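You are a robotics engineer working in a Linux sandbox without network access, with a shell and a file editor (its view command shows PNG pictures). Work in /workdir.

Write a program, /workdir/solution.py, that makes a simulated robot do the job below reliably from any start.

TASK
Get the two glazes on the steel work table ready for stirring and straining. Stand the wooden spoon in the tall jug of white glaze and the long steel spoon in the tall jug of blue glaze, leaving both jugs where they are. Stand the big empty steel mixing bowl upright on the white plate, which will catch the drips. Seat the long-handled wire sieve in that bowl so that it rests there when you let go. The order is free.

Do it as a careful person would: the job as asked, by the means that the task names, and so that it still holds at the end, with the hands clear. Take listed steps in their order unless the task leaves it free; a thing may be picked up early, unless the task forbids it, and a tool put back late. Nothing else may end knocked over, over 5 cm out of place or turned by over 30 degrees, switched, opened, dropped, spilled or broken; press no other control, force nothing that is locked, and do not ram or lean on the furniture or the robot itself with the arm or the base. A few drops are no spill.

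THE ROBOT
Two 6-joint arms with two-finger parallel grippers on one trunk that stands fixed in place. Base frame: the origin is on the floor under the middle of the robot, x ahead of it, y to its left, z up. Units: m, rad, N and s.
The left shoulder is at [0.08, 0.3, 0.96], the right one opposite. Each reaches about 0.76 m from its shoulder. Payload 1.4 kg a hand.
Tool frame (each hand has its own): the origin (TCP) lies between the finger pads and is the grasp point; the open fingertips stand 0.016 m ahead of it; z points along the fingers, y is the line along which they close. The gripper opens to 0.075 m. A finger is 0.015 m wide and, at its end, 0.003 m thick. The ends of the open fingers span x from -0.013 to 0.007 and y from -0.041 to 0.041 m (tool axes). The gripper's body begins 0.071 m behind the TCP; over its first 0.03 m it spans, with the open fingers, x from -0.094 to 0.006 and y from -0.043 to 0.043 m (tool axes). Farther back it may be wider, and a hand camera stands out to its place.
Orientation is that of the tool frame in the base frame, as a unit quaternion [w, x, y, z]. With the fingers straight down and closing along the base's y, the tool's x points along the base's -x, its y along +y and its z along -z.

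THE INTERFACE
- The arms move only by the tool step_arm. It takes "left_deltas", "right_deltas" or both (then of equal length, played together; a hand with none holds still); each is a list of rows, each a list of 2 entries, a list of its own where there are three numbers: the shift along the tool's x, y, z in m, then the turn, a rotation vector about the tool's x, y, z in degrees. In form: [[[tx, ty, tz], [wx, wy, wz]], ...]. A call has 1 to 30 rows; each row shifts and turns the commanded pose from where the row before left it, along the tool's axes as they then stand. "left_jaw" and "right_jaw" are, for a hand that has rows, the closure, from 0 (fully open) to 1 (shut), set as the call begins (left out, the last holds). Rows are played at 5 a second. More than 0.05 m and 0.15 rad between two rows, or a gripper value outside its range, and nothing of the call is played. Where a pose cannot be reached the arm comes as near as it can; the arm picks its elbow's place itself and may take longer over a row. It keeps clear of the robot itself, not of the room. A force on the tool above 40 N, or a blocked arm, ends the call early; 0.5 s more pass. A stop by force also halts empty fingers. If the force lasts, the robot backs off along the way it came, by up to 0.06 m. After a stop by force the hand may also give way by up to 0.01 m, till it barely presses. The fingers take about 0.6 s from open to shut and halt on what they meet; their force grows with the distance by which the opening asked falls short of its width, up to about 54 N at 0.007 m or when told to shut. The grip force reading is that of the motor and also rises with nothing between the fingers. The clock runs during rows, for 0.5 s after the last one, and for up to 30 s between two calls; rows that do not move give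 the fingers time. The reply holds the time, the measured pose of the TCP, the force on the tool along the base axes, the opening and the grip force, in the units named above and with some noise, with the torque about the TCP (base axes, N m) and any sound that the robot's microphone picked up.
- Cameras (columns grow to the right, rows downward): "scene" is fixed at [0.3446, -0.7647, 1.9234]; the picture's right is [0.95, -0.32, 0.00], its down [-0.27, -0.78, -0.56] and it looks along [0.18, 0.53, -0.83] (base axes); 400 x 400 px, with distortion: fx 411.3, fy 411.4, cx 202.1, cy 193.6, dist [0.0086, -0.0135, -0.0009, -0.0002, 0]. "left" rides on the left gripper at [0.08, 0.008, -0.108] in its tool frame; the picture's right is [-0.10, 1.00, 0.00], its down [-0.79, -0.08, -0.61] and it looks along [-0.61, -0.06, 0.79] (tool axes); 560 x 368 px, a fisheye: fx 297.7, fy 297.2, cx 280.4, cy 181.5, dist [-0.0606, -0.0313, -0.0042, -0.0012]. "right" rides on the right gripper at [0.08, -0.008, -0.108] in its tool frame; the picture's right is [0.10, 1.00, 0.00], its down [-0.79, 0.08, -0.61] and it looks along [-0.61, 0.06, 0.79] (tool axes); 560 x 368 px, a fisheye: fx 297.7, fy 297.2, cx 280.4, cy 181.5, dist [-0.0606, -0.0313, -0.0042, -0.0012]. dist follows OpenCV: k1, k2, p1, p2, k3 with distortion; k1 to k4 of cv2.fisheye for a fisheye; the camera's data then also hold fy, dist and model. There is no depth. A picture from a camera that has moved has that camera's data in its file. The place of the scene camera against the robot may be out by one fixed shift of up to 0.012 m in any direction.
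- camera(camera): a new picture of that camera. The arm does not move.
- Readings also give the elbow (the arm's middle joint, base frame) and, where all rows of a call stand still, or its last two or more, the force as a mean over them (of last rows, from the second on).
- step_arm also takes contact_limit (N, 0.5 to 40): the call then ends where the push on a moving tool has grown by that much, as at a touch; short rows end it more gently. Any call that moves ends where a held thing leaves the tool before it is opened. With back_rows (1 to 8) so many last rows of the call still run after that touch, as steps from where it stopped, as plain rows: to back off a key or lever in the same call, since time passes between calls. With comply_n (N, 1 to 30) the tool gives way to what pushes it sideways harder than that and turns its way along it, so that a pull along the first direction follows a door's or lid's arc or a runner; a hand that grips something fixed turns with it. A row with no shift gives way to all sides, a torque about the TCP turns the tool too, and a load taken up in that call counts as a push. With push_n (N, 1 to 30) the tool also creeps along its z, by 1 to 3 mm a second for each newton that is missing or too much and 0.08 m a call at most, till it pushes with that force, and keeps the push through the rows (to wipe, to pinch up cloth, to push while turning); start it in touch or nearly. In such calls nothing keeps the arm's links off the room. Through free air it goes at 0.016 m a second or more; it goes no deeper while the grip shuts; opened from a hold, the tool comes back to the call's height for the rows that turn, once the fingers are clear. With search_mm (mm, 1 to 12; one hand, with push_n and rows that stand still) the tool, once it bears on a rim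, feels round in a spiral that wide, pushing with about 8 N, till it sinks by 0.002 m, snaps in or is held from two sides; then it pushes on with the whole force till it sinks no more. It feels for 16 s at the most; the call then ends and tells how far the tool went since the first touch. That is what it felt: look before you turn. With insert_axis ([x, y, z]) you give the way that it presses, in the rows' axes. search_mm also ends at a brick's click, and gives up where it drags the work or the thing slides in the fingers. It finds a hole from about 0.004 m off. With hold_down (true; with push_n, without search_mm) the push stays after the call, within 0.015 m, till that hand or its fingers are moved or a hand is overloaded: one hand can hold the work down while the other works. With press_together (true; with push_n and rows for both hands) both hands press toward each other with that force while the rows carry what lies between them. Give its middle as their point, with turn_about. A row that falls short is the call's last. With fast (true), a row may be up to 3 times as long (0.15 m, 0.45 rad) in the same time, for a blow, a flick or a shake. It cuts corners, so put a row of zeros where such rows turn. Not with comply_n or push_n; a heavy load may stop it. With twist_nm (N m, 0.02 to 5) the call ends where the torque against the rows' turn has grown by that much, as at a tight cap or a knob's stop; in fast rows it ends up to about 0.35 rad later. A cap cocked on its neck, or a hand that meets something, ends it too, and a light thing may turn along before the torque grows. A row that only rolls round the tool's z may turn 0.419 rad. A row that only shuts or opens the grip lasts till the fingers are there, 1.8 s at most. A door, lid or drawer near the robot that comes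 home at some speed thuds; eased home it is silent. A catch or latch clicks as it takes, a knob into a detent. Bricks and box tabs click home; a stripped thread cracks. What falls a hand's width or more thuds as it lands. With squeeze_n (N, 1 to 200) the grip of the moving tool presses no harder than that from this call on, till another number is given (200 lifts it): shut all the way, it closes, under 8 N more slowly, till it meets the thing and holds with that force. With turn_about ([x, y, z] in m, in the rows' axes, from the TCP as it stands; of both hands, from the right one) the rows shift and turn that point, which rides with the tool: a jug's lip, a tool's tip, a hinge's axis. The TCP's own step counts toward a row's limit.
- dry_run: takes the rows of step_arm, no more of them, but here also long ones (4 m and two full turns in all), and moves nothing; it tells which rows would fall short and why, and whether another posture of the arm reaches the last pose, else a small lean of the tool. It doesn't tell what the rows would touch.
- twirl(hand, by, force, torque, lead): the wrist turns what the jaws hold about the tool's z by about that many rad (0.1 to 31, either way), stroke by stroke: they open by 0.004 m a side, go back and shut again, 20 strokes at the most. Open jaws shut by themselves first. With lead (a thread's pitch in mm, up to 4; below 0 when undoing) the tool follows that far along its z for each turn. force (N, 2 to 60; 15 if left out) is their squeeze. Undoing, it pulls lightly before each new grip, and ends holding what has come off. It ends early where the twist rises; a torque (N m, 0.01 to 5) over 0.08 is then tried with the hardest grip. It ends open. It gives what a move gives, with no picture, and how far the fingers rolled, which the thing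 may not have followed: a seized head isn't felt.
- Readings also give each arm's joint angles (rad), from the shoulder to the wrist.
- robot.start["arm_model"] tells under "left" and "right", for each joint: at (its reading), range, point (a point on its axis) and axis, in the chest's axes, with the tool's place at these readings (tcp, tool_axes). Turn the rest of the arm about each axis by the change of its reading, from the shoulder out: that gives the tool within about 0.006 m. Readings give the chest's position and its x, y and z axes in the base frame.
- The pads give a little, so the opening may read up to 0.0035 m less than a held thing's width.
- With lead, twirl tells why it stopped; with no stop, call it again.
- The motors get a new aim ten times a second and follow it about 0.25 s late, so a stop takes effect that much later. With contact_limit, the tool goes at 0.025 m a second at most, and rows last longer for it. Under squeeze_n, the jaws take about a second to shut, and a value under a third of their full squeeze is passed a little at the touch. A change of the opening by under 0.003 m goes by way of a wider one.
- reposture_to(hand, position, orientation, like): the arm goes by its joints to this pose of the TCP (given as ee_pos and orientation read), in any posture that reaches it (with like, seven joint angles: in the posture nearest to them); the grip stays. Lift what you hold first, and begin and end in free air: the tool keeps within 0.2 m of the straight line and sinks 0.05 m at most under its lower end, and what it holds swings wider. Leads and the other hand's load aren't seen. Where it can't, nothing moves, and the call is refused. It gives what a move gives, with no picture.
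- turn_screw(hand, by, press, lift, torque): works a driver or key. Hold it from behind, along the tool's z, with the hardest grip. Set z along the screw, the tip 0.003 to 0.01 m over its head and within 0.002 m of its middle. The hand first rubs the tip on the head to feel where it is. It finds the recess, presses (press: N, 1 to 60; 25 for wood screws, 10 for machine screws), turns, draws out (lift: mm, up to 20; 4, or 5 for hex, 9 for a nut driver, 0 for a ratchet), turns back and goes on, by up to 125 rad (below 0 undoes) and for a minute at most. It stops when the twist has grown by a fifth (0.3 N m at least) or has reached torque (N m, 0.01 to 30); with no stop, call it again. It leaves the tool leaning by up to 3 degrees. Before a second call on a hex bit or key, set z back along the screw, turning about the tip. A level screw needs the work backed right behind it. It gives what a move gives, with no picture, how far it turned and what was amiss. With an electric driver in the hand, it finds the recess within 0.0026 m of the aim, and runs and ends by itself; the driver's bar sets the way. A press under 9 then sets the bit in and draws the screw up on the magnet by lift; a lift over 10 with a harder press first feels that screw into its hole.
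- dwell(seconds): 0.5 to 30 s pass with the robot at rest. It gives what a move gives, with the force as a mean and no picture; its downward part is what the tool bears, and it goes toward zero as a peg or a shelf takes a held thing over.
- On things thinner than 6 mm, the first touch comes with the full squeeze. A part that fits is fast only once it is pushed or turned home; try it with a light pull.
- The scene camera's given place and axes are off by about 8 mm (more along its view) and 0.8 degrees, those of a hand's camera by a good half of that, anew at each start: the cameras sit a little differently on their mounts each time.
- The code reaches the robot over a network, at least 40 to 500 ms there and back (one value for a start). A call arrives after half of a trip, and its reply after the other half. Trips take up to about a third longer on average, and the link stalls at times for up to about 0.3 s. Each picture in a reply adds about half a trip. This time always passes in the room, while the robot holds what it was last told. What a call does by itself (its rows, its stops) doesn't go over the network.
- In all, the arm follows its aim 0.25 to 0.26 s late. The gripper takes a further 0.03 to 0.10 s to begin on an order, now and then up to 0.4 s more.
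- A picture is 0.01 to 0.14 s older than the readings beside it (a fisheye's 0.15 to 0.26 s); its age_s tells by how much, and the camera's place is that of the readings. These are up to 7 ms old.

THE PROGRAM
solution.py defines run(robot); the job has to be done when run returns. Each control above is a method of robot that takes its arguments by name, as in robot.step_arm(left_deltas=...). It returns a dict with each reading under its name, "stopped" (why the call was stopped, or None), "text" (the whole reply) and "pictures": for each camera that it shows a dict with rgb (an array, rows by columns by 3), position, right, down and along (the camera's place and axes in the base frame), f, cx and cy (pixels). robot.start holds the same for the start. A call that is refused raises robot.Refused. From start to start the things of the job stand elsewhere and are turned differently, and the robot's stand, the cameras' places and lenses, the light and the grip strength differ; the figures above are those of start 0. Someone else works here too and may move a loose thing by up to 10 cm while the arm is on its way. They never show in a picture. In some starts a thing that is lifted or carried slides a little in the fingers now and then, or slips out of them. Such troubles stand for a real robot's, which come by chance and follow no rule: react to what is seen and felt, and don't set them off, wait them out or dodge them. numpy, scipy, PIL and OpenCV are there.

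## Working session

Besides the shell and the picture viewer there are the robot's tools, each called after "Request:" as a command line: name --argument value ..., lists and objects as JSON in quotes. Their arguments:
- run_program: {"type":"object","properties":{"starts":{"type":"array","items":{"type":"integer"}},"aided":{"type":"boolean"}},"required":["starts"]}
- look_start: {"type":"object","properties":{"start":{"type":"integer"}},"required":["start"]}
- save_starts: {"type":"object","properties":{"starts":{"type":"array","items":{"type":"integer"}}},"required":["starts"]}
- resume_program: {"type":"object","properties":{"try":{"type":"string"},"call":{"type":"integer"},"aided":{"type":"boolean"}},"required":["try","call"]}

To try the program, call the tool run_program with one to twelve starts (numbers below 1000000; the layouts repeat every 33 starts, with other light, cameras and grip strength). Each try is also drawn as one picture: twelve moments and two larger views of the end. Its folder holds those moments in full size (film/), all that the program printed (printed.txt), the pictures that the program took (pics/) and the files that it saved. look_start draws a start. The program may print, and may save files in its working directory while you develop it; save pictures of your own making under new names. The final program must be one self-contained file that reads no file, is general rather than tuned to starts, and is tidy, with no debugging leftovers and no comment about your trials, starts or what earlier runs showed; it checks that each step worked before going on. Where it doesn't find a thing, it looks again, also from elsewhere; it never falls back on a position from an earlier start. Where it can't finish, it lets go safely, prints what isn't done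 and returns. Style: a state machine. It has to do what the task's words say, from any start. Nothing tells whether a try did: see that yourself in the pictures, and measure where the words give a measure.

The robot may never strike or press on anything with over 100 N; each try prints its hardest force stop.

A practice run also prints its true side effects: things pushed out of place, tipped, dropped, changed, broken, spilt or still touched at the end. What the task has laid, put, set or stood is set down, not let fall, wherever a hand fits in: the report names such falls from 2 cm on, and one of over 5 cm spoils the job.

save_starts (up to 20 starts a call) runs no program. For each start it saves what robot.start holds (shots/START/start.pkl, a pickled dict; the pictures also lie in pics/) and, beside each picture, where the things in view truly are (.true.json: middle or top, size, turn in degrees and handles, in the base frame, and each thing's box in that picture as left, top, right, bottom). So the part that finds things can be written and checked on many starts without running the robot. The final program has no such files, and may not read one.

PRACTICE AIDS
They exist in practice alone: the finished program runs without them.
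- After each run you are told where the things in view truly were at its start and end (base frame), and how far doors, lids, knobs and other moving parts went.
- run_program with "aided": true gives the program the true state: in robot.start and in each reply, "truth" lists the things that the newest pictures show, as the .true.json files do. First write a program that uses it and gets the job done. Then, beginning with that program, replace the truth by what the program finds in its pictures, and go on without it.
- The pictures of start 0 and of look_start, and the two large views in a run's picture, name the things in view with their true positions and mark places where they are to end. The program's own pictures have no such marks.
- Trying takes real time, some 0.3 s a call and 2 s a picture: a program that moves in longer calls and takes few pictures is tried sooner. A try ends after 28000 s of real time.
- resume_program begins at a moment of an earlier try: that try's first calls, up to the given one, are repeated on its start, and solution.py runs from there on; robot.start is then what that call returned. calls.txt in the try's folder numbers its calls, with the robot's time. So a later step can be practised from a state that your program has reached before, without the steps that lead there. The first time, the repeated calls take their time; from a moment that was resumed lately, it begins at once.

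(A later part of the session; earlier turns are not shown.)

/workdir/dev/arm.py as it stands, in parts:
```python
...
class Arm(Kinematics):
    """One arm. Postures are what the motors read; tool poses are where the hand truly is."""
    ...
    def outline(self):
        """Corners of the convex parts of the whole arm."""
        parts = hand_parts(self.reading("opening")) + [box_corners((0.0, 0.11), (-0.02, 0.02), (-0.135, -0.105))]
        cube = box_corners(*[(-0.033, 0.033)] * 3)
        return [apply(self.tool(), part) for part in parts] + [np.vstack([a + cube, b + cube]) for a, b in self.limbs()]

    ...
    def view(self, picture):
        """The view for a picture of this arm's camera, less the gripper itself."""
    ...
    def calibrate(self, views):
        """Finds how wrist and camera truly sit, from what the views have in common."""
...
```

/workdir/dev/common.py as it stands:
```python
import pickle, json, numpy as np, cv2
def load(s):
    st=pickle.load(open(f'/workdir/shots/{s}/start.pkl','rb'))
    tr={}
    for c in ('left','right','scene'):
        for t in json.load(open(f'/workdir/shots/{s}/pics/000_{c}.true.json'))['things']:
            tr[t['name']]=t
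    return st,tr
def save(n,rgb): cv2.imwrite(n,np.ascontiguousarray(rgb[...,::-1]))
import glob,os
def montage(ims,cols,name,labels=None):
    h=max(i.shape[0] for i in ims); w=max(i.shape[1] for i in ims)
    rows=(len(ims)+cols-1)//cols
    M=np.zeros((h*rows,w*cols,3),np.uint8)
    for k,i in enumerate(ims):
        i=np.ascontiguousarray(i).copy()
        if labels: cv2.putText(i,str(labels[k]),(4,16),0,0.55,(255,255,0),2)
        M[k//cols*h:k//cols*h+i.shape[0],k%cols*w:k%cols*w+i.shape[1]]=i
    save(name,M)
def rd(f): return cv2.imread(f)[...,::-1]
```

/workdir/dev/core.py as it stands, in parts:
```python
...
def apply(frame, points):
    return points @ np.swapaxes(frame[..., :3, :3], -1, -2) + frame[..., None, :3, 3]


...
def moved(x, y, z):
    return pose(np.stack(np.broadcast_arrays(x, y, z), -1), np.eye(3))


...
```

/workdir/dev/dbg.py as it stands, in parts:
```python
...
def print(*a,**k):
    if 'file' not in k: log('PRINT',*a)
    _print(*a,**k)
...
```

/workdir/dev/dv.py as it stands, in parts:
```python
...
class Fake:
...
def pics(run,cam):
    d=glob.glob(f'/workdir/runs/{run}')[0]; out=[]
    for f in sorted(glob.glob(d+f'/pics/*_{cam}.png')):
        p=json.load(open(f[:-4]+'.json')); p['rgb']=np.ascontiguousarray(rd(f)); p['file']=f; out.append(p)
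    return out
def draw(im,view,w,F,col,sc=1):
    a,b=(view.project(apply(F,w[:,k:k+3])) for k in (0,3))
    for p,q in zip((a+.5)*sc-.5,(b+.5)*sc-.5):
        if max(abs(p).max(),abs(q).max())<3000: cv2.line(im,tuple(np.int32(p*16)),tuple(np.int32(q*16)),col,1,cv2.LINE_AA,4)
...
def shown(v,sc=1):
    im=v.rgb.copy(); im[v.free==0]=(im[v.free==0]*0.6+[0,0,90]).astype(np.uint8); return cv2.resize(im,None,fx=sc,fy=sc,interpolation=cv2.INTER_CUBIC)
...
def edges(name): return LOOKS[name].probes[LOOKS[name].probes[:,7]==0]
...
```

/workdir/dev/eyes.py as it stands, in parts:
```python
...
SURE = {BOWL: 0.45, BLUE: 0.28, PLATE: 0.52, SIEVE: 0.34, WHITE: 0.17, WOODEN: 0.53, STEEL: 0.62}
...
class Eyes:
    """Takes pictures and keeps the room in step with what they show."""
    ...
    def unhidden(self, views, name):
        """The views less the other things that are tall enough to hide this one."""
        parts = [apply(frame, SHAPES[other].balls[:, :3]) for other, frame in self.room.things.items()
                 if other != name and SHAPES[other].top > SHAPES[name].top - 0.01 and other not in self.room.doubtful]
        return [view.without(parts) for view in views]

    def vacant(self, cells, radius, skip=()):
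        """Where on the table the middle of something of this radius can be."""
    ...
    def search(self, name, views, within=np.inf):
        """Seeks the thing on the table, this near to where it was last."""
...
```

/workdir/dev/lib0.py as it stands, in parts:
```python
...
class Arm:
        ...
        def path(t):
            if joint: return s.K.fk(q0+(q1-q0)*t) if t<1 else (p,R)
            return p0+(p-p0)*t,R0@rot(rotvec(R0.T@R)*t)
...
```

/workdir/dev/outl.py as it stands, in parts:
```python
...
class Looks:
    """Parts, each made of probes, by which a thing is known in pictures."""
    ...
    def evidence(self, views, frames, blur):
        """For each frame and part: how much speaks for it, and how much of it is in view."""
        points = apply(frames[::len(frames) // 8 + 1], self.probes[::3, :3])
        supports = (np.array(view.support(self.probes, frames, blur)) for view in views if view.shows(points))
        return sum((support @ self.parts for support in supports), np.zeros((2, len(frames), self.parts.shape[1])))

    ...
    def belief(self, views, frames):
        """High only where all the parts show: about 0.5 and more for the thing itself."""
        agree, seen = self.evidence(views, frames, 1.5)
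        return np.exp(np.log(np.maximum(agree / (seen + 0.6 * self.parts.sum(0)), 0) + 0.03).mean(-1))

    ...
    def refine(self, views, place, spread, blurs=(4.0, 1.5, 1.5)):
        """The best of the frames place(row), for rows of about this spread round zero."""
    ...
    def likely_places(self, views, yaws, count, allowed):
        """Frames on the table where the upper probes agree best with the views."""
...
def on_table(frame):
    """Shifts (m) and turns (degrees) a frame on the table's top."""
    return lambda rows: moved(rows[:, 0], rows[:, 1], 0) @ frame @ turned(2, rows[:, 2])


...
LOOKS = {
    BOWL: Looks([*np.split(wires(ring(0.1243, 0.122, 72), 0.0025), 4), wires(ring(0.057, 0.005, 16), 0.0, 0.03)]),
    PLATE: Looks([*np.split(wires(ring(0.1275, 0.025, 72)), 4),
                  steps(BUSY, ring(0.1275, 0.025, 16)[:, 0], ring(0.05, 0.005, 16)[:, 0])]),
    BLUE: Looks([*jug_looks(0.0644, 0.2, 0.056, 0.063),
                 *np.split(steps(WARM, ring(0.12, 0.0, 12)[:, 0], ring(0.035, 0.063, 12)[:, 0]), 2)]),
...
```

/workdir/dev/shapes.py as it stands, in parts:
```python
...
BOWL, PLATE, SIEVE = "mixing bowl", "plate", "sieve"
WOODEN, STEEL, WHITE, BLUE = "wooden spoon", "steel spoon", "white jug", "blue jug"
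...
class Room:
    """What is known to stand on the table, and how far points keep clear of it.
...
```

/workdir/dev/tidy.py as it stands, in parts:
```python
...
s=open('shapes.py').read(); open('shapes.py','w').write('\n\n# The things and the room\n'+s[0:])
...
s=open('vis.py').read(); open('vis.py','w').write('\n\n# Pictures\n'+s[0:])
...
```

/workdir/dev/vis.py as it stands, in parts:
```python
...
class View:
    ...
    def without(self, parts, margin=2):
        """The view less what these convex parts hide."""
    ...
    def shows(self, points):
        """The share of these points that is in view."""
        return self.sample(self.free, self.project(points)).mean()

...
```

```bash
cd /workdir/dev; cat eyes.py
```

```text
# Finding and checking


# The least belief with which a thing counts as found: lying on the table, seen from near by, and leaning.
SURE = {BOWL: 0.45, BLUE: 0.28, PLATE: 0.52, SIEVE: 0.34, WHITE: 0.17, WOODEN: 0.53, STEEL: 0.62}
PLAUSIBLE = {BOWL: 0.4, SIEVE: 0.28, WOODEN: 0.48, STEEL: 0.45}
SURE_ASLANT = {WOODEN: 0.36, STEEL: 0.27, SIEVE: 0.42, BOWL: 0.45}


class Eyes:
    """Takes pictures and keeps the room in step with what they show."""

    def __init__(self, robot, arms, room):
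        self.robot, self.arms, self.room = robot, arms, room
        self.correction = np.eye(4)

    def look(self, arm=None):
        """A new view from this arm's camera, or else from the scene camera."""
        camera = arm.hand if arm else "scene"
        picture = self.robot.camera(camera=camera)["pictures"][camera]
        view = arm.view(picture) if arm else View(picture)
        if not arm:
            view.frame = view.frame @ self.correction
        return view.without([part for other in self.arms if other is not arm for part in other.outline()])

    def watch(self):
        """Views from the scene camera and from the arms that are parked."""
        return [self.look(arm) for arm in (None, *self.arms) if not arm or arm.is_parked()]

    def align(self):
        """Finds how the scene camera truly sits, from the things already found. Returns its view."""
        view, parts = self.look(), []
        for name, frame in self.room.things.items():
            probes = LOOKS[name].probes
            parts.append(np.hstack([apply(frame, probes[:, :3]), apply(frame, probes[:, 3:6]), probes[:, 6:]]))
        looks, vary = Looks(parts), nudged(view.frame)
        pitch, yaw = grid(*[np.arange(-3, 3.1, 0.3)] * 2)
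        rows = np.column_stack([np.zeros((len(yaw), 3)), pitch, yaw, 0 * yaw])
        guesses = looks.best_few([view], vary(np.eye(4))(rows))
        spread = (0.006, 0.006, 0.012, 0.3, 0.3, 0.8)
        errors = np.array([looks.refine([view], vary(guess), spread, (3.0, 1.5, 1.5)) for guess in guesses])
        self.correction = np.linalg.inv(errors[looks.match([view], errors, 1.5).argmax()] @ view.frame) @ view.frame
        view.frame, view.fields = view.frame @ self.correction, {}
        return view

    def unhidden(self, views, name):
        """The views less the other things that are tall enough to hide this one."""
        parts = [apply(frame, SHAPES[other].balls[:, :3]) for other, frame in self.room.things.items()
                 if other != name and SHAPES[other].top > SHAPES[name].top - 0.01 and other not in self.room.doubtful]
        return [view.without(parts) for view in views]

    def vacant(self, cells, radius, skip=()):
        """Where on the table the middle of something of this radius can be."""
        free = np.min([np.linalg.norm((cells - arm.base)[..., :2], axis=-1) for arm in self.arms], 0) < 0.76
        for name, frame in self.room.things.items():
            if name not in skip and name not in LENGTH and name not in self.room.doubtful:
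                apart = np.linalg.norm(cells[..., :2] - frame[:2, 3], axis=-1)
                free &= apart > SHAPES[name].wall[-1, 0] + radius - 0.03
        return free

    def search(self, name, views, within=np.inf):
        """Seeks the thing on the table, this near to where it was last."""
        looks, views, room = LOOKS[name], self.unhidden(views, name), self.room
        last = room.things.get(name, np.eye(4))
        radius = 0.0 if name in LENGTH else SHAPES[name].wall[-1, 0]
        partners = [name, TARGET.get(name), *(other for other in TARGET if TARGET[other] == name)]

        def allowed(cells):
            near = np.linalg.norm(cells[..., :2] - last[:2, 3], axis=-1) < within
            return near & self.vacant(cells, radius, partners)

        yaws = np.arange(0, 360, 5.0) if name in (SIEVE, WOODEN, STEEL) else [0.0]
        places = [room.resting(name, place) for place in looks.likely_places(views, yaws, 8, allowed)]
        frame, belief = looks.best_fit(views, places, on_table, (0.006, 0.006, 3))
        expected = np.linalg.norm(apply(frame - last, looks.probes[:, :3]), axis=1).max() < 0.06
        found = belief > SURE[name] * (0.75 if expected else 1.0)
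        if name in (BOWL, SIEVE) and name in room.things and belief < 0.55:
            aslant, more = self.aslant(name, views, places[:5])
            if more > max(SURE_ASLANT[name], 1.15 * belief) and (aslant[2, 2] < 0.98 or not found):
                frame, found = aslant, True
            if name == SIEVE:
                overhanging, more = self.overhanging(views)
                if more > 0.52:
                    frame, found = overhanging, True
        if not found:
            return False
        if name in (WHITE, BLUE):
            frames = frame @ turned(2, np.arange(0, 360, 5.0))
            frame = frames[JUG_HANDLE.belief(views, frames).argmax()]
        room.place(name, frame)
        return True

    def aslant(self, name, views, places):
        """The best frame near one of these places for a leaning bowl or a sieve tipped onto its handle."""
        looks, rim = LOOKS[name], moved(0, 0, SHAPES[name].wall[-1, 1] - 0.004)
        yaws = np.arange(0, 360, 20.0 if name == BOWL else 5.0)
        x, y, yaw, tilt = grid(*[(-0.012, 0.0, 0.012)] * 2, yaws, (12.0, 21.0, 30.0))
        leanings = moved(x, y, 0.0005 * tilt) @ rim @ turned(2, yaw) @ turned(1, tilt) @ np.linalg.inv(rim)
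        frames = np.vstack([shifted(leanings, place[:3, 3]) for place in places])
        frames = frames[frames[:, 0, 3] < self.room.front() + (0.35 if name == BOWL else 0.25)]
        if not len(frames):
            return None, 0.0
        return looks.best_fit(views, looks.best_few(views, frames, 4),
                              lambda frame: nudged(frame @ rim)(frame), (0.008, 0.008, 0.008, 5, 5, 3))

    def overhanging(self, views):
        """The best frame for the sieve lying on its side at the table's edge, where little more than its rim shows."""
        x, y, yaw = grid(self.room.front() + np.arange(-0.042, 0.04, 0.012),
                         self.room.things[SIEVE][1, 3] + np.arange(-0.24, 0.25, 0.012), np.arange(110, 251, 7.0))
        frames = moved(x, y, TABLE + 0.087) @ turned(2, yaw) @ turned(1, 70.0) @ np.linalg.inv(SIEVE_RIM)
        return RIM_LOOKS.best_fit(views, RIM_LOOKS.best_few(views, frames, 4),
                                  lambda frame: nudged(frame @ SIEVE_RIM)(frame), (0.008, 0.008, 0.008, 4, 6, 0.1))

    def search_bottles(self, views):
        """Seeks the small bottles of colour, which the arms must keep clear of."""
        places = BOTTLE_LOOKS.likely_places(views, [0.0], 10, lambda cells: self.vacant(cells, 0.07))
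        frames = np.array([BOTTLE_LOOKS.refine(views, on_table(place), (0.005, 0.005, 1)) for place in places])
        self.room.bottles = list(frames[BOTTLE_LOOKS.belief(views, frames) > 0.38])

    def recheck(self, name, views, near=False):
        """The thing's frame, or None if the views show that it has been moved. near: they are sure to show it."""
        views, last = self.unhidden(views, name), self.room.things[name]
        looks = RIM_LOOKS if overhangs(name, last) else LOOKS[name]
        x, y = grid(*[np.arange(-0.108, 0.11, 0.006)] * 2)
        frames = np.array([looks.refine(views, on_table(frame), (0.006, 0.006, 2 if name in TARGET else 0.1))
                           for frame in (last, *looks.best_few(views, moved(x, y, 0) @ last, 2))])
        match, elsewhere = looks.match(views, frames, 1.5), np.linalg.norm((frames - last)[:, :3, 3], axis=1) > 0.02
        rivals = elsewhere & (match > 1.15 * match[0] + 0.05) & (near | (looks.belief(views, frames) > 0.27))
        return None if rivals.any() or (near and looks.plausibility(views, frames[0]) < PLAUSIBLE[name]) else frames[0]

    def sighted(self, name, view, grasp):
        """The thing's frame, set sideways to where this hand's view has it, which takes out the hand's own error."""
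        last = self.room.things[name]
        looks, vary = RIM_LOOKS if overhangs(name, last) else LOOKS[name], nudged(last @ grasp)
        x, y, z = grid(0.006 * np.arange(-3, 4), 0.003 * np.arange(-9, 10), 0.006 * np.arange(-2, 3))
        guesses = looks.best_few([view], vary(last)(np.column_stack([x, y, z, 0 * x, 0 * x, 0 * x])))
        frame = looks.best_fit([view], guesses, vary, (0.004, 0.003, 0.004, 2, 2, 2))[0]
        agree, seen = looks.evidence([view], frame[None], 1.5).sum((1, 2))
        aside = (np.linalg.inv(last @ grasp) @ frame @ grasp)[1, 3]
        return shifted(last, aside * (last @ grasp)[:3, 1]) if agree > 0.35 * seen + 2 else last

    def held(self, arm, name, grasp, views):
        """The grasp as it is now, or None if the views don't show the thing in the hand."""
        looks, tool, pinch = HELD_LOOKS[name], arm.tool(), moved(*grasp[:3, 3])
        frame = tool @ np.linalg.inv(grasp)
        if name not in LENGTH:
            x, y, yaw = grid(*[np.arange(-27, 28, 3.0)] * 2, (-6.0, 0.0, 6.0))
            frames = frame @ pinch @ turned(0, x) @ turned(1, y) @ turned(2, yaw) @ np.linalg.inv(pinch)
        else:
            on_edge = name == STEEL and arm.reading("opening") < 0.006 and abs(grasp[1, 1]) > 0.7
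            rolls = (-90.0, 90.0) if on_edge else (0.0,)
            slide, pivot, roll = grid(np.arange(-0.09, 0.05, 0.01), np.arange(-45, 46, 2.5), rolls)
            frames = tool @ turned(1, pivot) @ np.linalg.inv(grasp) @ pinch @ turned(0, roll) @ np.linalg.inv(pinch)
            frames = frames @ moved(slide, 0, 0)
            frame = looks.best_few(views, frames[(slide ** 2 < 1e-6) & (pivot == 0)], 1)[0]
        frame, belief = looks.best_fit(views, [frame, *looks.best_few(views, frames)], nudged(tool),
                                       (0.006, 0.005, 0.006, 3, 3, 3), 1.2)
        return np.linalg.inv(frame) @ tool if belief > 0.17 else None

    def standing(self, name, views):
        """Seeks this spoon in its jug."""
        looks, jug = STANDING_LOOKS[name], self.room.things[TARGET[name]]
        around, foot, roll = grid(np.arange(0, 360, 8.0), (-0.04, -0.02, 0.0, 0.02), np.arange(0, 180, 45.0))
        frames = (jug @ turned(2, around) @ moved(foot, 0, 0.008) @ turned(1, 90 + np.degrees((0.058 - foot) / 0.2))
                  @ turned(0, roll) @ moved(-LENGTH[name] / 2, 0, -0.008))
        frame, belief = looks.best_fit(views, looks.best_few(views, frames, 4),
                                       lambda frame: nudged(frame @ moved(-0.07, 0, 0.008))(frame),
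                                       (0.002, 0.005, 0.005, 25, 3, 3))
        if belief > SURE_ASLANT[name]:
            self.room.place(name, frame)

    def seated(self, views):
        """Seeks the sieve in the bowl."""
        looks, bowl = LOOKS[SIEVE], self.room.things[BOWL]
        yaw, out, up = grid(np.arange(0, 360, 3.0), (-0.008, 0.0, 0.008), (-0.005, 0.003, 0.011))
        frames = bowl @ turned(2, yaw) @ moved(out, 0, up) @ SEAT
        frame, belief = looks.best_fit(views, looks.best_few(views, frames, 4),
                                       lambda frame: nudged(frame @ moved(0, 0, 0.08))(frame),
                                       (0.008, 0.008, 0.008, 6, 4, 3))
        if belief > SURE_ASLANT[SIEVE]:
            self.room.place(SIEVE, frame)

    def check(self, name, views):
        """Seeks the thing where the task wants it, in views of that place. It stays doubtful if it isn't seen."""
        self.room.doubtful.add(name)
        if name in LENGTH:
            jug = self.recheck(TARGET[name], views)
            if jug is None:
                self.search(TARGET[name], views, 0.15)
            else:
                self.room.place(TARGET[name], jug)
            self.standing(name, views)
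        elif self.search(BOWL, views, 0.2) and name == SIEVE:
            self.seated(views)
```

```bash
cd /workdir/dev; cat outl.py; sed -n 1,200p vis.py
```

```text
# How the things look


def wires(segments, radius=0.0, gap=0.012):
    """Probes (end, end, radius, cue) for edges along these segments, or on both sides of a wire of this radius."""
    pieces = np.vstack([chain(np.linspace(a, b, int(np.linalg.norm(b - a) / gap) + 2)) for a, b in segments])
    return np.column_stack([pieces.reshape(-1, 6), np.tile([radius, EDGE], (len(pieces), 1))])


def steps(cue, more, less):
    """Probes for pairs of points, of which the first shows more of the cue."""
    return np.column_stack([more, less, np.tile([0.0, cue], (len(more), 1))])


def oval(centre, length, width, height):
    return ring(1.0, 0.0, 20)[[*range(9), *range(11, 20)]] * [length, width, 0] + [centre, 0, height]


def mirrored(points):
    return np.vstack([chain(points), chain(points) * [1, -1, 1]])


def spoon_looks(cue, edges, end, centre, length, width):
    axis = np.linspace((end + 0.006, 0, 0.005), (centre - length - 0.02, 0, 0.012), 14)
    head = oval(centre, 0.62 * length, 0.62 * width, 0.012)[:, 0]
    round_head = oval(centre, length + 0.018, width + 0.018, 0.005)[:, 0]
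    return [edges, wires(oval(centre, length, width, 0.012), 0.0, 0.02), steps(cue, head, round_head),
            steps(cue, axis, axis + [0, 0.025, 0]), steps(cue, axis, axis - [0, 0.025, 0]),
            steps(cue, axis[[0, 0, 1, 1]], axis[[0, 1, 0, 1]] - [0.035, 0, 0])]


def sieve_looks():
    handle = mirrored([(0.085, 0.019, 0), (0.116, 0.0095, 0), (0.221, 0.012, 0), (0.229, 0.0085, 0), (0.232, 0, 0)])
    ear = mirrored([(-0.086, 0.014, 0), (-0.103, 0.012, 0), (-0.11, 0, 0)])
    parts = [*np.split(wires(ring(0.085, 0.0), 0.002), 2), np.vstack([wires(handle, 0.0018), wires(ear, 0.0015, 0.02)])]
    for part in parts:
        part[:, [2, 5]] = 0.079 - 0.1 * part[:, [0, 3]]
    return parts


def jug_looks(radius, height, surface, level):
    return [*np.split(wires(ring(radius, height), 0.001), 2), *np.split(wires(ring(surface, level, 32), 0.0, 0.02), 2)]


class Looks:
    """Parts, each made of probes, by which a thing is known in pictures."""

    def __init__(self, parts):
        self.probes = np.vstack(parts)
        self.parts = np.repeat(np.eye(len(parts)), [len(part) for part in parts], 0)

    def evidence(self, views, frames, blur):
        """For each frame and part: how much speaks for it, and how much of it is in view."""
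        points = apply(frames[::len(frames) // 8 + 1], self.probes[::3, :3])
        supports = (np.array(view.support(self.probes, frames, blur)) for view in views if view.shows(points))
        return sum((support @ self.parts for support in supports), np.zeros((2, len(frames), self.parts.shape[1])))

    def match(self, views, frames, blur):
        agree, seen = self.evidence(views, frames, blur).sum(-1)
        return agree / (seen + 0.3 * len(self.probes))

    def belief(self, views, frames):
        """High only where all the parts show: about 0.5 and more for the thing itself."""
        agree, seen = self.evidence(views, frames, 1.5)
        return np.exp(np.log(np.maximum(agree / (seen + 0.6 * self.parts.sum(0)), 0) + 0.03).mean(-1))

    def plausibility(self, views, frame):
        """Like the belief, but parts that are out of view don't count against the frame."""
        agree, seen = self.evidence(views, frame[None], 1.5)[:, 0]
        weight = seen / (seen + 0.3 * self.parts.sum(0))
        return np.exp(weight @ np.log(np.maximum(agree / (seen + 1e-3), 0) + 0.03) / max(weight.sum(), 2.0))

    def refine(self, views, place, spread, blurs=(4.0, 1.5, 1.5)):
        """The best of the frames place(row), for rows of about this spread round zero."""
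        row, spread = np.zeros(len(spread)), np.array(spread, float)
        views = [view for view in views if view.shows(apply(place(row[None]), self.probes[:, :3])) > 0.05]
        for step, blur in enumerate(blurs if views else ()):
            row = maximise(lambda rows: self.match(views, place(rows), blur) - 0.01 * ((rows / spread) ** 2).sum(1),
                           row, spread / 2.5 ** step, 3, 12 * len(spread) + 18)
        return place(row[None])[0]

    def best_fit(self, views, frames, vary, spread, favour=1.0):
        """Refines each of the frames. Returns the best one and the belief in it; the first counts favour times."""
        frames = np.array([self.refine(views, vary(frame), spread) for frame in frames])
        beliefs = self.belief(views, frames)
        best = 0 if favour * beliefs[0] >= beliefs.max() else beliefs.argmax()
        return frames[best], beliefs[best]

    def best_few(self, views, frames, count=3):
        """The frames that match best, no two of them much alike."""
        scores, points, few = self.match(views, frames, 2.5), apply(frames, self.probes[::5, :3]), []
        for _ in range(count):
            few.append(scores.argmax())
            scores[np.linalg.norm(points - points[few[-1]], axis=-1).max(1) < 0.02] = -np.inf
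        return frames[few]

    def likely_places(self, views, yaws, count, allowed):
        """Frames on the table where the upper probes agree best with the views."""
        top = self.probes[self.probes[:, 2] > self.probes[:, 2].max() - 0.04]
        field = np.sum([view.from_above(round(top[:, 2].mean(), 2)) for view in views], 0)
        seen = field[..., 4:]
        field = np.dstack([field[..., :2] / np.sqrt(2 * seen + 2), field[..., 2:4] / (seen + 1e-3)])
        cells, cue, scores = CELLS[::2, ::2], np.int32(top[:, 7]), []
        for yaw in yaws:
            a, b = (apply(turned(2, yaw), ends) / 0.004 + 60 for ends in (top[:, :3], top[:, 3:6]))
            across = 2 * bearing(b - a)
            side = np.cross(unit(b - a), UP) * top[:, 6:7] / 0.004
            kernel = np.zeros((121, 121, 4), np.float32)
            edges = [((a + b) / 2 + sign * side, channel, 0.5 * (cue == EDGE) * wave(across))
                     for sign in (1, -1) for channel, wave in enumerate((np.cos, np.sin))]
            for place, channel, weight in edges + [(a, cue, 1.0 * (cue != EDGE)), (b, cue, -1.0 * (cue != EDGE))]:
                np.add.at(kernel, (np.int32(place[:, 1] + 0.5), np.int32(place[:, 0] + 0.5), channel), weight)
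            scores.append(sum(cv2.filter2D(field[..., i], -1, kernel[..., i]) for i in {0, 1, *cue}))
        scores, places = np.where(allowed(cells) & (seen[..., 0] > 0.5), scores, -np.inf), []
        for _ in range(count):
            turn, row, column = np.unravel_index(scores.argmax(), scores.shape)
            places.append(pose(cells[row, column], np.eye(3)) @ turned(2, yaws[turn]))
            alike = np.cos(np.radians(np.subtract(yaws, yaws[turn]))) > 0.9
            scores[alike, max(row - 10, 0):row + 11, max(column - 10, 0):column + 11] = -np.inf
        return places


def on_table(frame):
    """Shifts (m) and turns (degrees) a frame on the table's top."""
    return lambda rows: moved(rows[:, 0], rows[:, 1], 0) @ frame @ turned(2, rows[:, 2])


def nudged(pivot):
    """Shifts (m) and turns (degrees) a frame along and about the pivot's axes."""
    back = np.linalg.inv(pivot)
    return lambda frame: lambda rows: pivot @ pose(rows[:, :3], rot(np.radians(rows[:, 3:]))) @ back @ frame


WOODEN_HANDLE = [(-0.148, 0, 0.006), (0.064, 0, 0.008)]
STEEL_HANDLE = [(-0.133, 0.002, 0.002), (-0.127, 0.008, 0.002), (-0.08, 0.008, 0.008), (0.05, 0.004, 0.018)]
LOOKS = {
    BOWL: Looks([*np.split(wires(ring(0.1243, 0.122, 72), 0.0025), 4), wires(ring(0.057, 0.005, 16), 0.0, 0.03)]),
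    PLATE: Looks([*np.split(wires(ring(0.1275, 0.025, 72)), 4),
                  steps(BUSY, ring(0.1275, 0.025, 16)[:, 0], ring(0.05, 0.005, 16)[:, 0])]),
    BLUE: Looks([*jug_looks(0.0644, 0.2, 0.056, 0.063),
                 *np.split(steps(WARM, ring(0.12, 0.0, 12)[:, 0], ring(0.035, 0.063, 12)[:, 0]), 2)]),
    WHITE: Looks(jug_looks(0.067, 0.204, 0.0615, 0.04)),
    SIEVE: Looks(sieve_looks()),
    WOODEN: Looks(spoon_looks(WARM, wires(chain(WOODEN_HANDLE), 0.0055, 0.008), -0.149, 0.107, 0.044, 0.024)),
    STEEL: Looks(spoon_looks(BUSY, wires(mirrored(STEEL_HANDLE)), -0.134, 0.094, 0.04, 0.028)),
}
RIM_LOOKS = Looks(np.array_split(np.vstack(sieve_looks()[:2]), 4))
JUG_HANDLE = Looks([wires(chain([(-0.095, 0, 0.06), (-0.095, 0, 0.165)]), 0.006),
                    wires(chain([(-0.07, 0, 0.187), (-0.093, 0, 0.187)]), 0.002, 0.005),
                    wires(mirrored([(0.08, 0, 0.201), (0.056, 0.034, 0.201)]), 0.001, 0.005)])
BOTTLE_LOOKS = Looks([*np.split(wires(ring(0.014, 0.116, 16)), 2), wires(chain([(0, 0, 0.01), (0, 0, 0.08)]), 0.021),
                      wires(chain([(0, 0, 0.1), (0, 0, 0.116)]), 0.014, 0.005)])


def overhangs(name, frame):
    """Whether this is the sieve, rolled to the table's edge with its handle hanging down."""
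    return name == SIEVE and frame[2, 2] < 0.8


def handle_parts(name, count):
    """The edges of a spoon's handle in so many lengths, from its end."""
    probes = LOOKS[name].probes[LOOKS[name].parts[:, 0] > 0]
    return np.array_split(probes[np.argsort(probes[:, 0])], count)


HELD_LOOKS = {**LOOKS, STEEL: Looks([*handle_parts(STEEL, 2), wires(oval(0.094, 0.04, 0.028, 0.012))])}
NECK = np.array([(0.068, -0.008, 0.008), (0.068, 0.008, 0.008), (0.062, 0, 0.01), (0.072, 0, 0.006)] * 2)
STANDING_LOOKS = {
    WOODEN: Looks(handle_parts(WOODEN, 4)[:3]),
    STEEL: Looks([handle_parts(STEEL, 4)[0], np.vstack(handle_parts(STEEL, 4)[1:3]),
                  steps(BUSY, NECK, NECK + np.repeat([0.03 * UP, -0.03 * UP], 4, 0))]),
}


# Pictures


def hand_parts(opening):
    """Corners of the convex parts of the gripper, in the tool frame."""
    half = opening / 2
    finger = np.vstack([box_corners((-0.006, 0.007), (half, half + 0.003), (0.016,)),
                        box_corners((-0.060, 0.007), (half, half + 0.024), (-0.055,)),
                        box_corners((-0.094, 0.007), (half, half + 0.024), (-0.075,))])
    return [finger, finger * [1, -1, 1], box_corners((-0.094, 0.006), (-0.043, 0.043), (-0.105, -0.068))]


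EDGE, WARM, BUSY = 0, 2, 3


def cue_field(rgb, free):
    """Per pixel: the edge's direction (as a doubled angle), warmth of colour, fine detail, and whether it counts."""
    smooth = cv2.GaussianBlur(rgb.astype(np.float32), (0, 0), 0.9)
    sharp = smooth - cv2.GaussianBlur(smooth, (0, 0), 5.0)
    gx, gy = (cv2.Sobel(sharp, cv2.CV_32F, *d, scale=1 / 8) for d in ((1, 0), (0, 1)))
    xx, yy, xy = (gx * gx).mean(2), (gy * gy).mean(2), (gx * gy).mean(2)
    contrast = cv2.GaussianBlur(xx + yy, (0, 0), 2.5) + 2.0
    light = np.log(smooth + 20)
    detail = light.mean(2) - cv2.GaussianBlur(light.mean(2), (0, 0), 2.0)
    detail = np.sqrt(cv2.GaussianBlur(detail * detail, (0, 0), 1.5))
    return np.dstack([(yy - xx) / contrast, -2 * xy / contrast, 2.5 * (light[..., 0] - light[..., 2]),
                      2.5 * detail / (detail + 0.04), np.ones_like(xx)]) * free[..., None]


CELLS = np.dstack([*np.meshgrid(np.arange(0.2, 0.95, 0.002), np.arange(-0.9, 0.9, 0.002)), np.full((900, 375), TABLE)])


def camera_pose(picture):
    axes = np.column_stack([picture["right"], picture["down"], picture["along"]])
    return pose(picture["position"], rot(rotvec(axes)))


class View:
    """One picture, with the lens and the camera's pose."""

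    def __init__(self, picture):
        self.rgb, self.frame = np.asarray(picture["rgb"]), camera_pose(picture)
        self.focal = np.array([picture["f"], picture.get("fy", picture["f"])])
        self.centre = np.array([picture["cx"], picture["cy"]])
        self.dist = np.array(picture.get("dist", np.zeros(5)), float)
        self.fisheye = picture.get("model") == "fisheye"
        self.free = np.zeros(self.rgb.shape[:2], np.uint8)
        self.free[3:-3, 3:-3] = 1
        if self.fisheye:
            rows, columns = np.indices(self.free.shape)
            self.free[np.hypot(columns - self.centre[0], rows - self.centre[1]) > 0.92 * self.focal[0]] = 0
        self.fields = {}

    def lens(self, local):
        x, y, z, k = local[..., 0], local[..., 1], local[..., 2], self.dist
        if self.fisheye:
            radius = np.hypot(x, y) + 1e-9
            angle = np.arctan2(radius, z)
            scale = angle * self.squeeze(angle) / radius
            flat = np.stack([x * scale, y * scale], -1)
        else:
            x, y = x / np.maximum(z, 1e-3), y / np.maximum(z, 1e-3)
            r2 = np.minimum(x * x + y * y, 1.5)
            scale = 1 + r2 * (k[0] + r2 * (k[1] + r2 * k[4]))
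            flat = np.stack([x * scale + 2 * k[2] * x * y + k[3] * (r2 + 2 * x * x),
                             y * scale + 2 * k[3] * x * y + k[2] * (r2 + 2 * y * y)], -1)
        return flat * self.focal + self.centre

    def squeeze(self, angle):
        a2, k = np.minimum(angle, 1.15) ** 2, self.dist
        return 1 + a2 * (k[0] + a2 * (k[1] + a2 * (k[2] + a2 * k[3])))

    def project(self, points):
        return self.lens((points - self.frame[:3, 3]) @ self.frame[:3, :3])

    def rays(self, pixels):
        """Unit rays of a fisheye's pixels, in the camera's axes."""
        flat = (np.asarray(pixels, float) - self.centre) / self.focal
        radius = np.linalg.norm(flat, axis=-1, keepdims=True) + 1e-9
        angle = radius
        for _ in range(15):
            angle = radius / self.squeeze(angle)
        return np.concatenate([flat * np.sin(angle) / radius, np.cos(angle)], -1)

    def without(self, parts, margin=2):
        """The view less what these convex parts hide."""
        hidden, view = np.zeros_like(self.free), copy.copy(self)
        for corners in parts:
            if (corners.mean(0) - self.frame[:3, 3]) @ self.frame[:3, 2] > 0:
                if len(corners) < 30:
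                    corners = np.reshape([corners[:, None] * t + corners * (1 - t) for t in (0.25, 0.5)], (-1, 3))
                cv2.fillConvexPoly(hidden, cv2.convexHull(np.int32(np.clip(self.project(corners), -3000, 3000))), 1)
        view.free, view.fields = self.free & ~cv2.dilate(hidden, np.ones((2 * margin + 1,) * 2, np.uint8)), {}
        return view

    def shows(self, points):
        """The share of these points that is in view."""
        return self.sample(self.free, self.project(points)).mean()

    def sample(self, image, pixels):
        flat = np.clip(pixels, -50, 3000).astype(np.float32).reshape(-1, pixels.shape[-2], 2)
        return cv2.remap(image, flat, None, cv2.INTER_LINEAR).reshape(*pixels.shape[:-1], -1)

    def support(self, probes, frames, blur):
        """For each frame and probe: how well the picture bears the probe out, and how far it is in view."""
        if blur not in self.fields:
            self.fields[blur] = cv2.GaussianBlur(cue_field(self.rgb, self.free), (0, 0), blur)
        local, cue = np.linalg.inv(self.frame) @ frames, probes[:, 7]
        first, last = apply(local, probes[:, :3]), apply(local, probes[:, 3:6])
        a, b = self.lens(first), self.lens(last)
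        dx, dy = np.moveaxis(unit(b - a), -1, 0)
        radius = 2 * self.focal[0] * probes[:, 6] / np.linalg.norm(first + last, axis=-1)
        side = np.stack([-dy, dx], -1) * radius[..., None]
        edge = (cue == EDGE)[:, None]
        one = self.sample(self.fields[blur], np.where(edge, (a + b) / 2 + side, a))
        two = self.sample(self.fields[blur], np.where(edge, (a + b) / 2 - side, b))
        both, step = (one + two) / 2, one * two[..., 4:] - two * one[..., 4:]
        weight = np.minimum(np.linalg.norm(b - a, axis=-1) / 3, 1)
        along = both[..., 0] * (dx * dx - dy * dy) + both[..., 1] * 2 * dx * dy
        agree = np.select([cue == EDGE, cue == WARM], [along, np.tanh(step[..., WARM])], step[..., BUSY])
        return agree * weight, np.where(cue == EDGE, both[..., 4], one[..., 4] * two[..., 4]) * weight

    def from_above(self, height):
        """The cues over the table's top, as if all in the picture lay at this height."""
        if ("above", height) not in self.fields:
            pixels = self.project(CELLS + height * UP)
            free = self.sample(self.free, pixels)[..., 0] & (np.linalg.norm(np.gradient(pixels, axis=0), axis=-1) > 0.4)
            field = cue_field(self.sample(cv2.GaussianBlur(self.rgb, (0, 0), 0.6), pixels), free)
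            self.fields["above", height] = cv2.GaussianBlur(field, (0, 0), 1.8)[::2, ::2].copy()
        return self.fields["above", height]


def feature_matches(views):
    """Rays to the same features in pairs of views: (view a, view b, ray a, ray b)."""
    sift, found = cv2.SIFT_create(contrastThreshold=0.015), []
    for view in views:
        points, codes = sift.detectAndCompute(cv2.cvtColor(view.rgb, cv2.COLOR_RGB2GRAY), view.free)
        found.append((view.rays([p.pt for p in points]), np.sqrt(codes / codes.sum(1, keepdims=True))))
    out = []
    for a, b in itertools.combinations(range(len(views)), 2):
        (rays_a, codes_a), (rays_b, codes_b) = found[a], found[b]
        gap = 1 - codes_a @ codes_b.T
        best, two = gap.argmin(1), np.partition(gap, 1, axis=1)
        good = (two[:, 0] < 0.64 * two[:, 1]) & (gap.argmin(0)[best] == np.arange(len(best)))
        out += [(a, b, rays_a[i], rays_b[best[i]]) for i in np.flatnonzero(good)]
    return [np.array(column) for column in zip(*out)]


def epipolar_errors(frames, matches):
    """By what angle the two rays of each match miss one another."""
    a, b, rays_a, rays_b = matches
    rays_a = np.einsum("nij,nj->ni", frames[a, :3, :3], rays_a)
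    rays_b = np.einsum("nij,nj->ni", frames[b, :3, :3], rays_b)
    base = unit(frames[b, :3, 3] - frames[a, :3, 3])
    across_a, across_b = np.cross(base, rays_a), np.cross(base, rays_b)
    return dot(across_a, rays_b) / np.sqrt(dot(across_a, across_a) + dot(across_b, across_b) + 1e-4)


def robust_fit(errors, start, spread, scales):
    """Gauss-Newton with a prior round zero and outliers weighted down."""
    x = np.array(start, float)
    for scale in np.repeat(scales, 3):
        now = errors(x)
        weight = 1 / (1 + (now / scale) ** 2) / scale
        slope = np.array([(errors(x + 1e-3 * step) - now) / 1e-3 for step in np.diag(spread)]).T * weight[:, None]
        x -= spread * np.linalg.solve(slope.T @ slope + np.eye(len(x)), slope.T @ (now * weight) + x / spread)
    return x
```

```bash
cd /workdir/dev; export OMP_NUM_THREADS=1; cat > resurvey.py <<'E'
from dv import *
def survey_views(run,s):
    st,tr=load(s); A=[Arm(Fake(st),h) for h in ('right','left')]; A[0].other,A[1].other=A[::-1]
    views=[]; R={h:[p for p in pics(run,h) if not os.path.basename(p['file']).startswith('000')] for h in ('right','left')}
    for a,n in zip(A,(12,10)):
        o=a.other
        # the other arm stands parked
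        o.reply={o.hand+'_opening':0.004}; o.posture=lambda o=o:o.parked; 
        a.reply={a.hand+'_opening':0.004}
        own=[a.view(p).without(o.outline()) for p in R[a.hand][:n]]
        a.calibrate(own); views+=own
    return st,tr,A,views
if __name__=='__main__':
    for run in ('038_start1011','039_start1011'):
        st,tr,A,views=survey_views(run,1011)
        e=Eyes(None,A,Room()); print(run,[np.degrees(a.turn_error).round(1) for a in A])
        bf=Looks.best_fit
        def b(s,views,frames,vary,spread,favour=1.0):
            fr=np.array([s.refine(views,vary(f),spread) for f in frames]); be=s.belief(views,fr)
            print('    ',[(tuple(f[:2,3].round(3).tolist()),round(float(x),2)) for f,x in sorted(zip(fr,be),key=lambda z:-z[1])][:4]); return fr[be.argmax()],be.max()
        Looks.best_fit=b
        for n in SURE:
            r=e.search(n,views); print(n,r,e.room.things.get(n,np.eye(4))[:3,3])
        Looks.best_fit=bf
E
python3 resurvey.py
```

```text
038_start1011 [array([ 1. ,  0.5, -1.4,  3.4]), array([ 0. ,  2.5,  0.4, -2.2])]
     [((0.652, -0.443), 0.66), ((0.619, -0.441), 0.31), ((0.706, 0.389), 0.21), ((0.654, -0.395), 0.16)]
mixing bowl True [ 0.65 -0.44  0.9 ]
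     [((0.511, -0.059), 0.47), ((0.471, 0.435), 0.19), ((0.474, -0.212), 0.19), ((0.485, 0.487), 0.14)]
blue jug True [ 0.51 -0.06  0.9 ]
     [((0.514, 0.161), 0.72), ((0.536, 0.777), 0.35), ((0.539, 0.744), 0.32), ((0.558, 0.146), 0.32)]
plate True [0.51 0.16 0.9 ]
     [((0.54, 0.537), 0.59), ((0.541, 0.539), 0.4), ((0.542, 0.542), 0.33), ((0.543, 0.545), 0.31)]
sieve True [0.54 0.54 0.9 ]
     [((0.471, 0.354), 0.18), ((0.469, 0.412), 0.17), ((0.462, 0.661), 0.16), ((0.193, 0.012), 0.12)]
white jug True [0.47 0.35 0.9 ]
     [((0.463, -0.424), 0.72), ((0.463, -0.432), 0.46), ((0.463, -0.451), 0.42), ((0.462, -0.39), 0.32)]
wooden spoon True [ 0.46 -0.42  0.9 ]
     [((0.524, -0.445), 0.85), ((0.419, 0.683), 0.36), ((0.415, -0.029), 0.32), ((0.419, 0.598), 0.31)]
steel spoon True [ 0.52 -0.45  0.9 ]
039_start1011 [array([ 0.8,  0.1, -1.4,  3.4]), array([-0.1,  2. ,  0.5, -2.2])]
     [((0.647, -0.443), 0.69), ((0.615, -0.442), 0.29), ((0.705, 0.377), 0.22), ((0.65, -0.392), 0.16)]
mixing bowl True [ 0.65 -0.44  0.9 ]
     [((0.507, -0.06), 0.51), ((0.483, -0.216), 0.23), ((0.466, 0.41), 0.17), ((0.471, 0.341), 0.14)]
blue jug True [ 0.51 -0.06  0.9 ]
     [((0.509, 0.159), 0.78), ((0.534, 0.744), 0.35), ((0.532, 0.778), 0.33), ((0.553, 0.147), 0.32)]
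plate True [0.51 0.16 0.9 ]
     [((0.537, 0.534), 0.62), ((0.538, 0.535), 0.44), ((0.538, 0.539), 0.35), ((0.538, 0.54), 0.32)]
sieve True [0.54 0.53 0.9 ]
     [((0.484, -0.215), 0.47), ((0.474, 0.335), 0.2), ((0.467, 0.4), 0.19), ((0.46, 0.655), 0.15)]
white jug True [ 0.48 -0.22  0.9 ]
     [((0.459, -0.424), 0.77), ((0.459, -0.433), 0.45), ((0.459, -0.385), 0.33), ((0.658, -0.018), 0.25)]
wooden spoon True [ 0.46 -0.42  0.9 ]
     [((0.52, -0.445), 0.95), ((0.417, -0.188), 0.43), ((0.417, -0.096), 0.38), ((0.415, -0.04), 0.38)]
steel spoon True [ 0.52 -0.44  0.9 ]
```

```bash
cd /workdir/dev; export OMP_NUM_THREADS=1; grep -h "search white jug" ../runs/*/log.txt | awk '{print $4,$5}' | sort | uniq -c | tr '\n' ';'; echo; grep -h "search blue jug" ../runs/*/log.txt | awk '{print $4,$5}' | sort | uniq -c | tr '\n' ';'; echo; ls ../runs | awk -F_ '{print $1}' | uniq -c | tr '\n' ' '; ls ../shots | tr '\n' ' '; df -h /workdir | tail -1
cat > w1.py <<'E'
from resurvey import *
ims=[]
for run in ('038_start1011','039_start1011'):
    st,tr,A,views=survey_views(run,1011)
    e=Eyes(None,A,Room())
    for n in (BOWL,BLUE,PLATE,SIEVE): e.search(n,views)
    vs=e.unhidden(views,WHITE); L=LOOKS[WHITE]
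    pl=L.likely_places(vs,[0.0],20,lambda c:e.vacant(c,0.067,[WHITE]))
    print([tuple(p[:2,3].round(3).tolist()) for p in pl])
    F=L.refine(vs,on_table(moved(0.486,-0.218,0.9)),(0.006,0.006,3)); print(F[:3,3],L.belief(vs,F[None]), L.evidence(vs,F[None],1.5)[:,0])
    if run.startswith('038'):
        for v in vs:
            if v.shows(apply(F,L.probes[:,:3]))>0.1:
                im=shown(v); draw(im,v,edges(WHITE),F,(255,0,0)); ims.append(im)
montage(ims,4,'/tmp/w1.png')
E
python3 w1.py
```

```text
      1 True 0.23;      1 True 0.24;      3 True 0.27;      7 True 0.28;      2 True 0.30;      2 True 0.31;      1 True 0.32;      2 True 0.34;      2 True 0.35;      1 True 0.36;      6 True 0.37;      3 True 0.38;      5 True 0.40;      4 True 0.41;      3 True 0.42;      8 True 0.43;      6 True 0.44;      3 True 0.45;      6 True 0.46;      9 True 0.47;      4 True 0.48;      3 True 0.49;      6 True 0.50;      3 True 0.51;      5 True 0.52;      1 True 0.57;
      1 True 0.34;      1 True 0.35;      2 True 0.37;      3 True 0.38;      1 True 0.39;      2 True 0.40;      2 True 0.41;      4 True 0.42;      8 True 0.43;      5 True 0.44;      3 True 0.45;      7 True 0.46;      6 True 0.47;      9 True 0.48;      6 True 0.49;      4 True 0.50;     11 True 0.51;     10 True 0.52;      5 True 0.53;      1 True 0.54;      1 True 0.55;      2 True 0.56;
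      1 003       1 004       1 005       2 006       1 007       6 008       3 009       3 010       6 011       8 012       3 013       4 014       1 015       4 016      12 017      12 018       1 019       1 020       1 021       1 023       1 024       1 025       6 026       8 027       3 028       7 029      12 030       6 032       1 033       4 034       3 035       4 036       4 037      12 038       1 039 0 1 10 1011 11 12 13 14 15 16 17 18 19 2 20 21 22 23 24 25 26 27 28 29 3 30 31 32 33 34 35 36 37 38 39 4 5 6 7 8 88 9 /dev/vda        252G  6.7G   75G   9% /
[(0.46, 0.66), (0.488, -0.212), (0.472, 0.356), (0.468, 0.436), (0.52, -0.852), (0.644, 0.264), (0.392, 0.828), (0.2, 0.012), (0.632, 0.432), (0.62, -0.624), (0.432, -0.6), (0.664, 0.32), (0.592, -0.744), (0.624, 0.02), (0.204, 0.156), (0.2, -0.568), (0.468, -0.328), (0.2, -0.032), (0.6, 0.692), (0.324, 0.192)]
[ 0.49 -0.21  0.9 ] [0.42] [[ 23.07  41.81  52.78  38.59]
 [101.72  93.26  72.36  75.92]]
[(0.484, -0.216), (0.456, 0.656), (0.468, 0.34), (0.464, 0.404), (0.516, -0.852), (0.612, -0.624), (0.396, 0.824), (0.428, -0.6), (0.616, 0.292), (0.2, 0.004), (0.66, 0.308), (0.588, -0.744), (0.7, 0.416), (0.2, 0.152), (0.62, 0.02), (0.62, -0.2), (0.452, -0.336), (0.484, -0.416), (0.212, -0.576), (0.644, 0.712)]
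[ 0.48 -0.22  0.9 ] [0.47] [[ 29.99  47.3   50.98  45.43]
 [101.07  94.76  71.63  76.04]]
```

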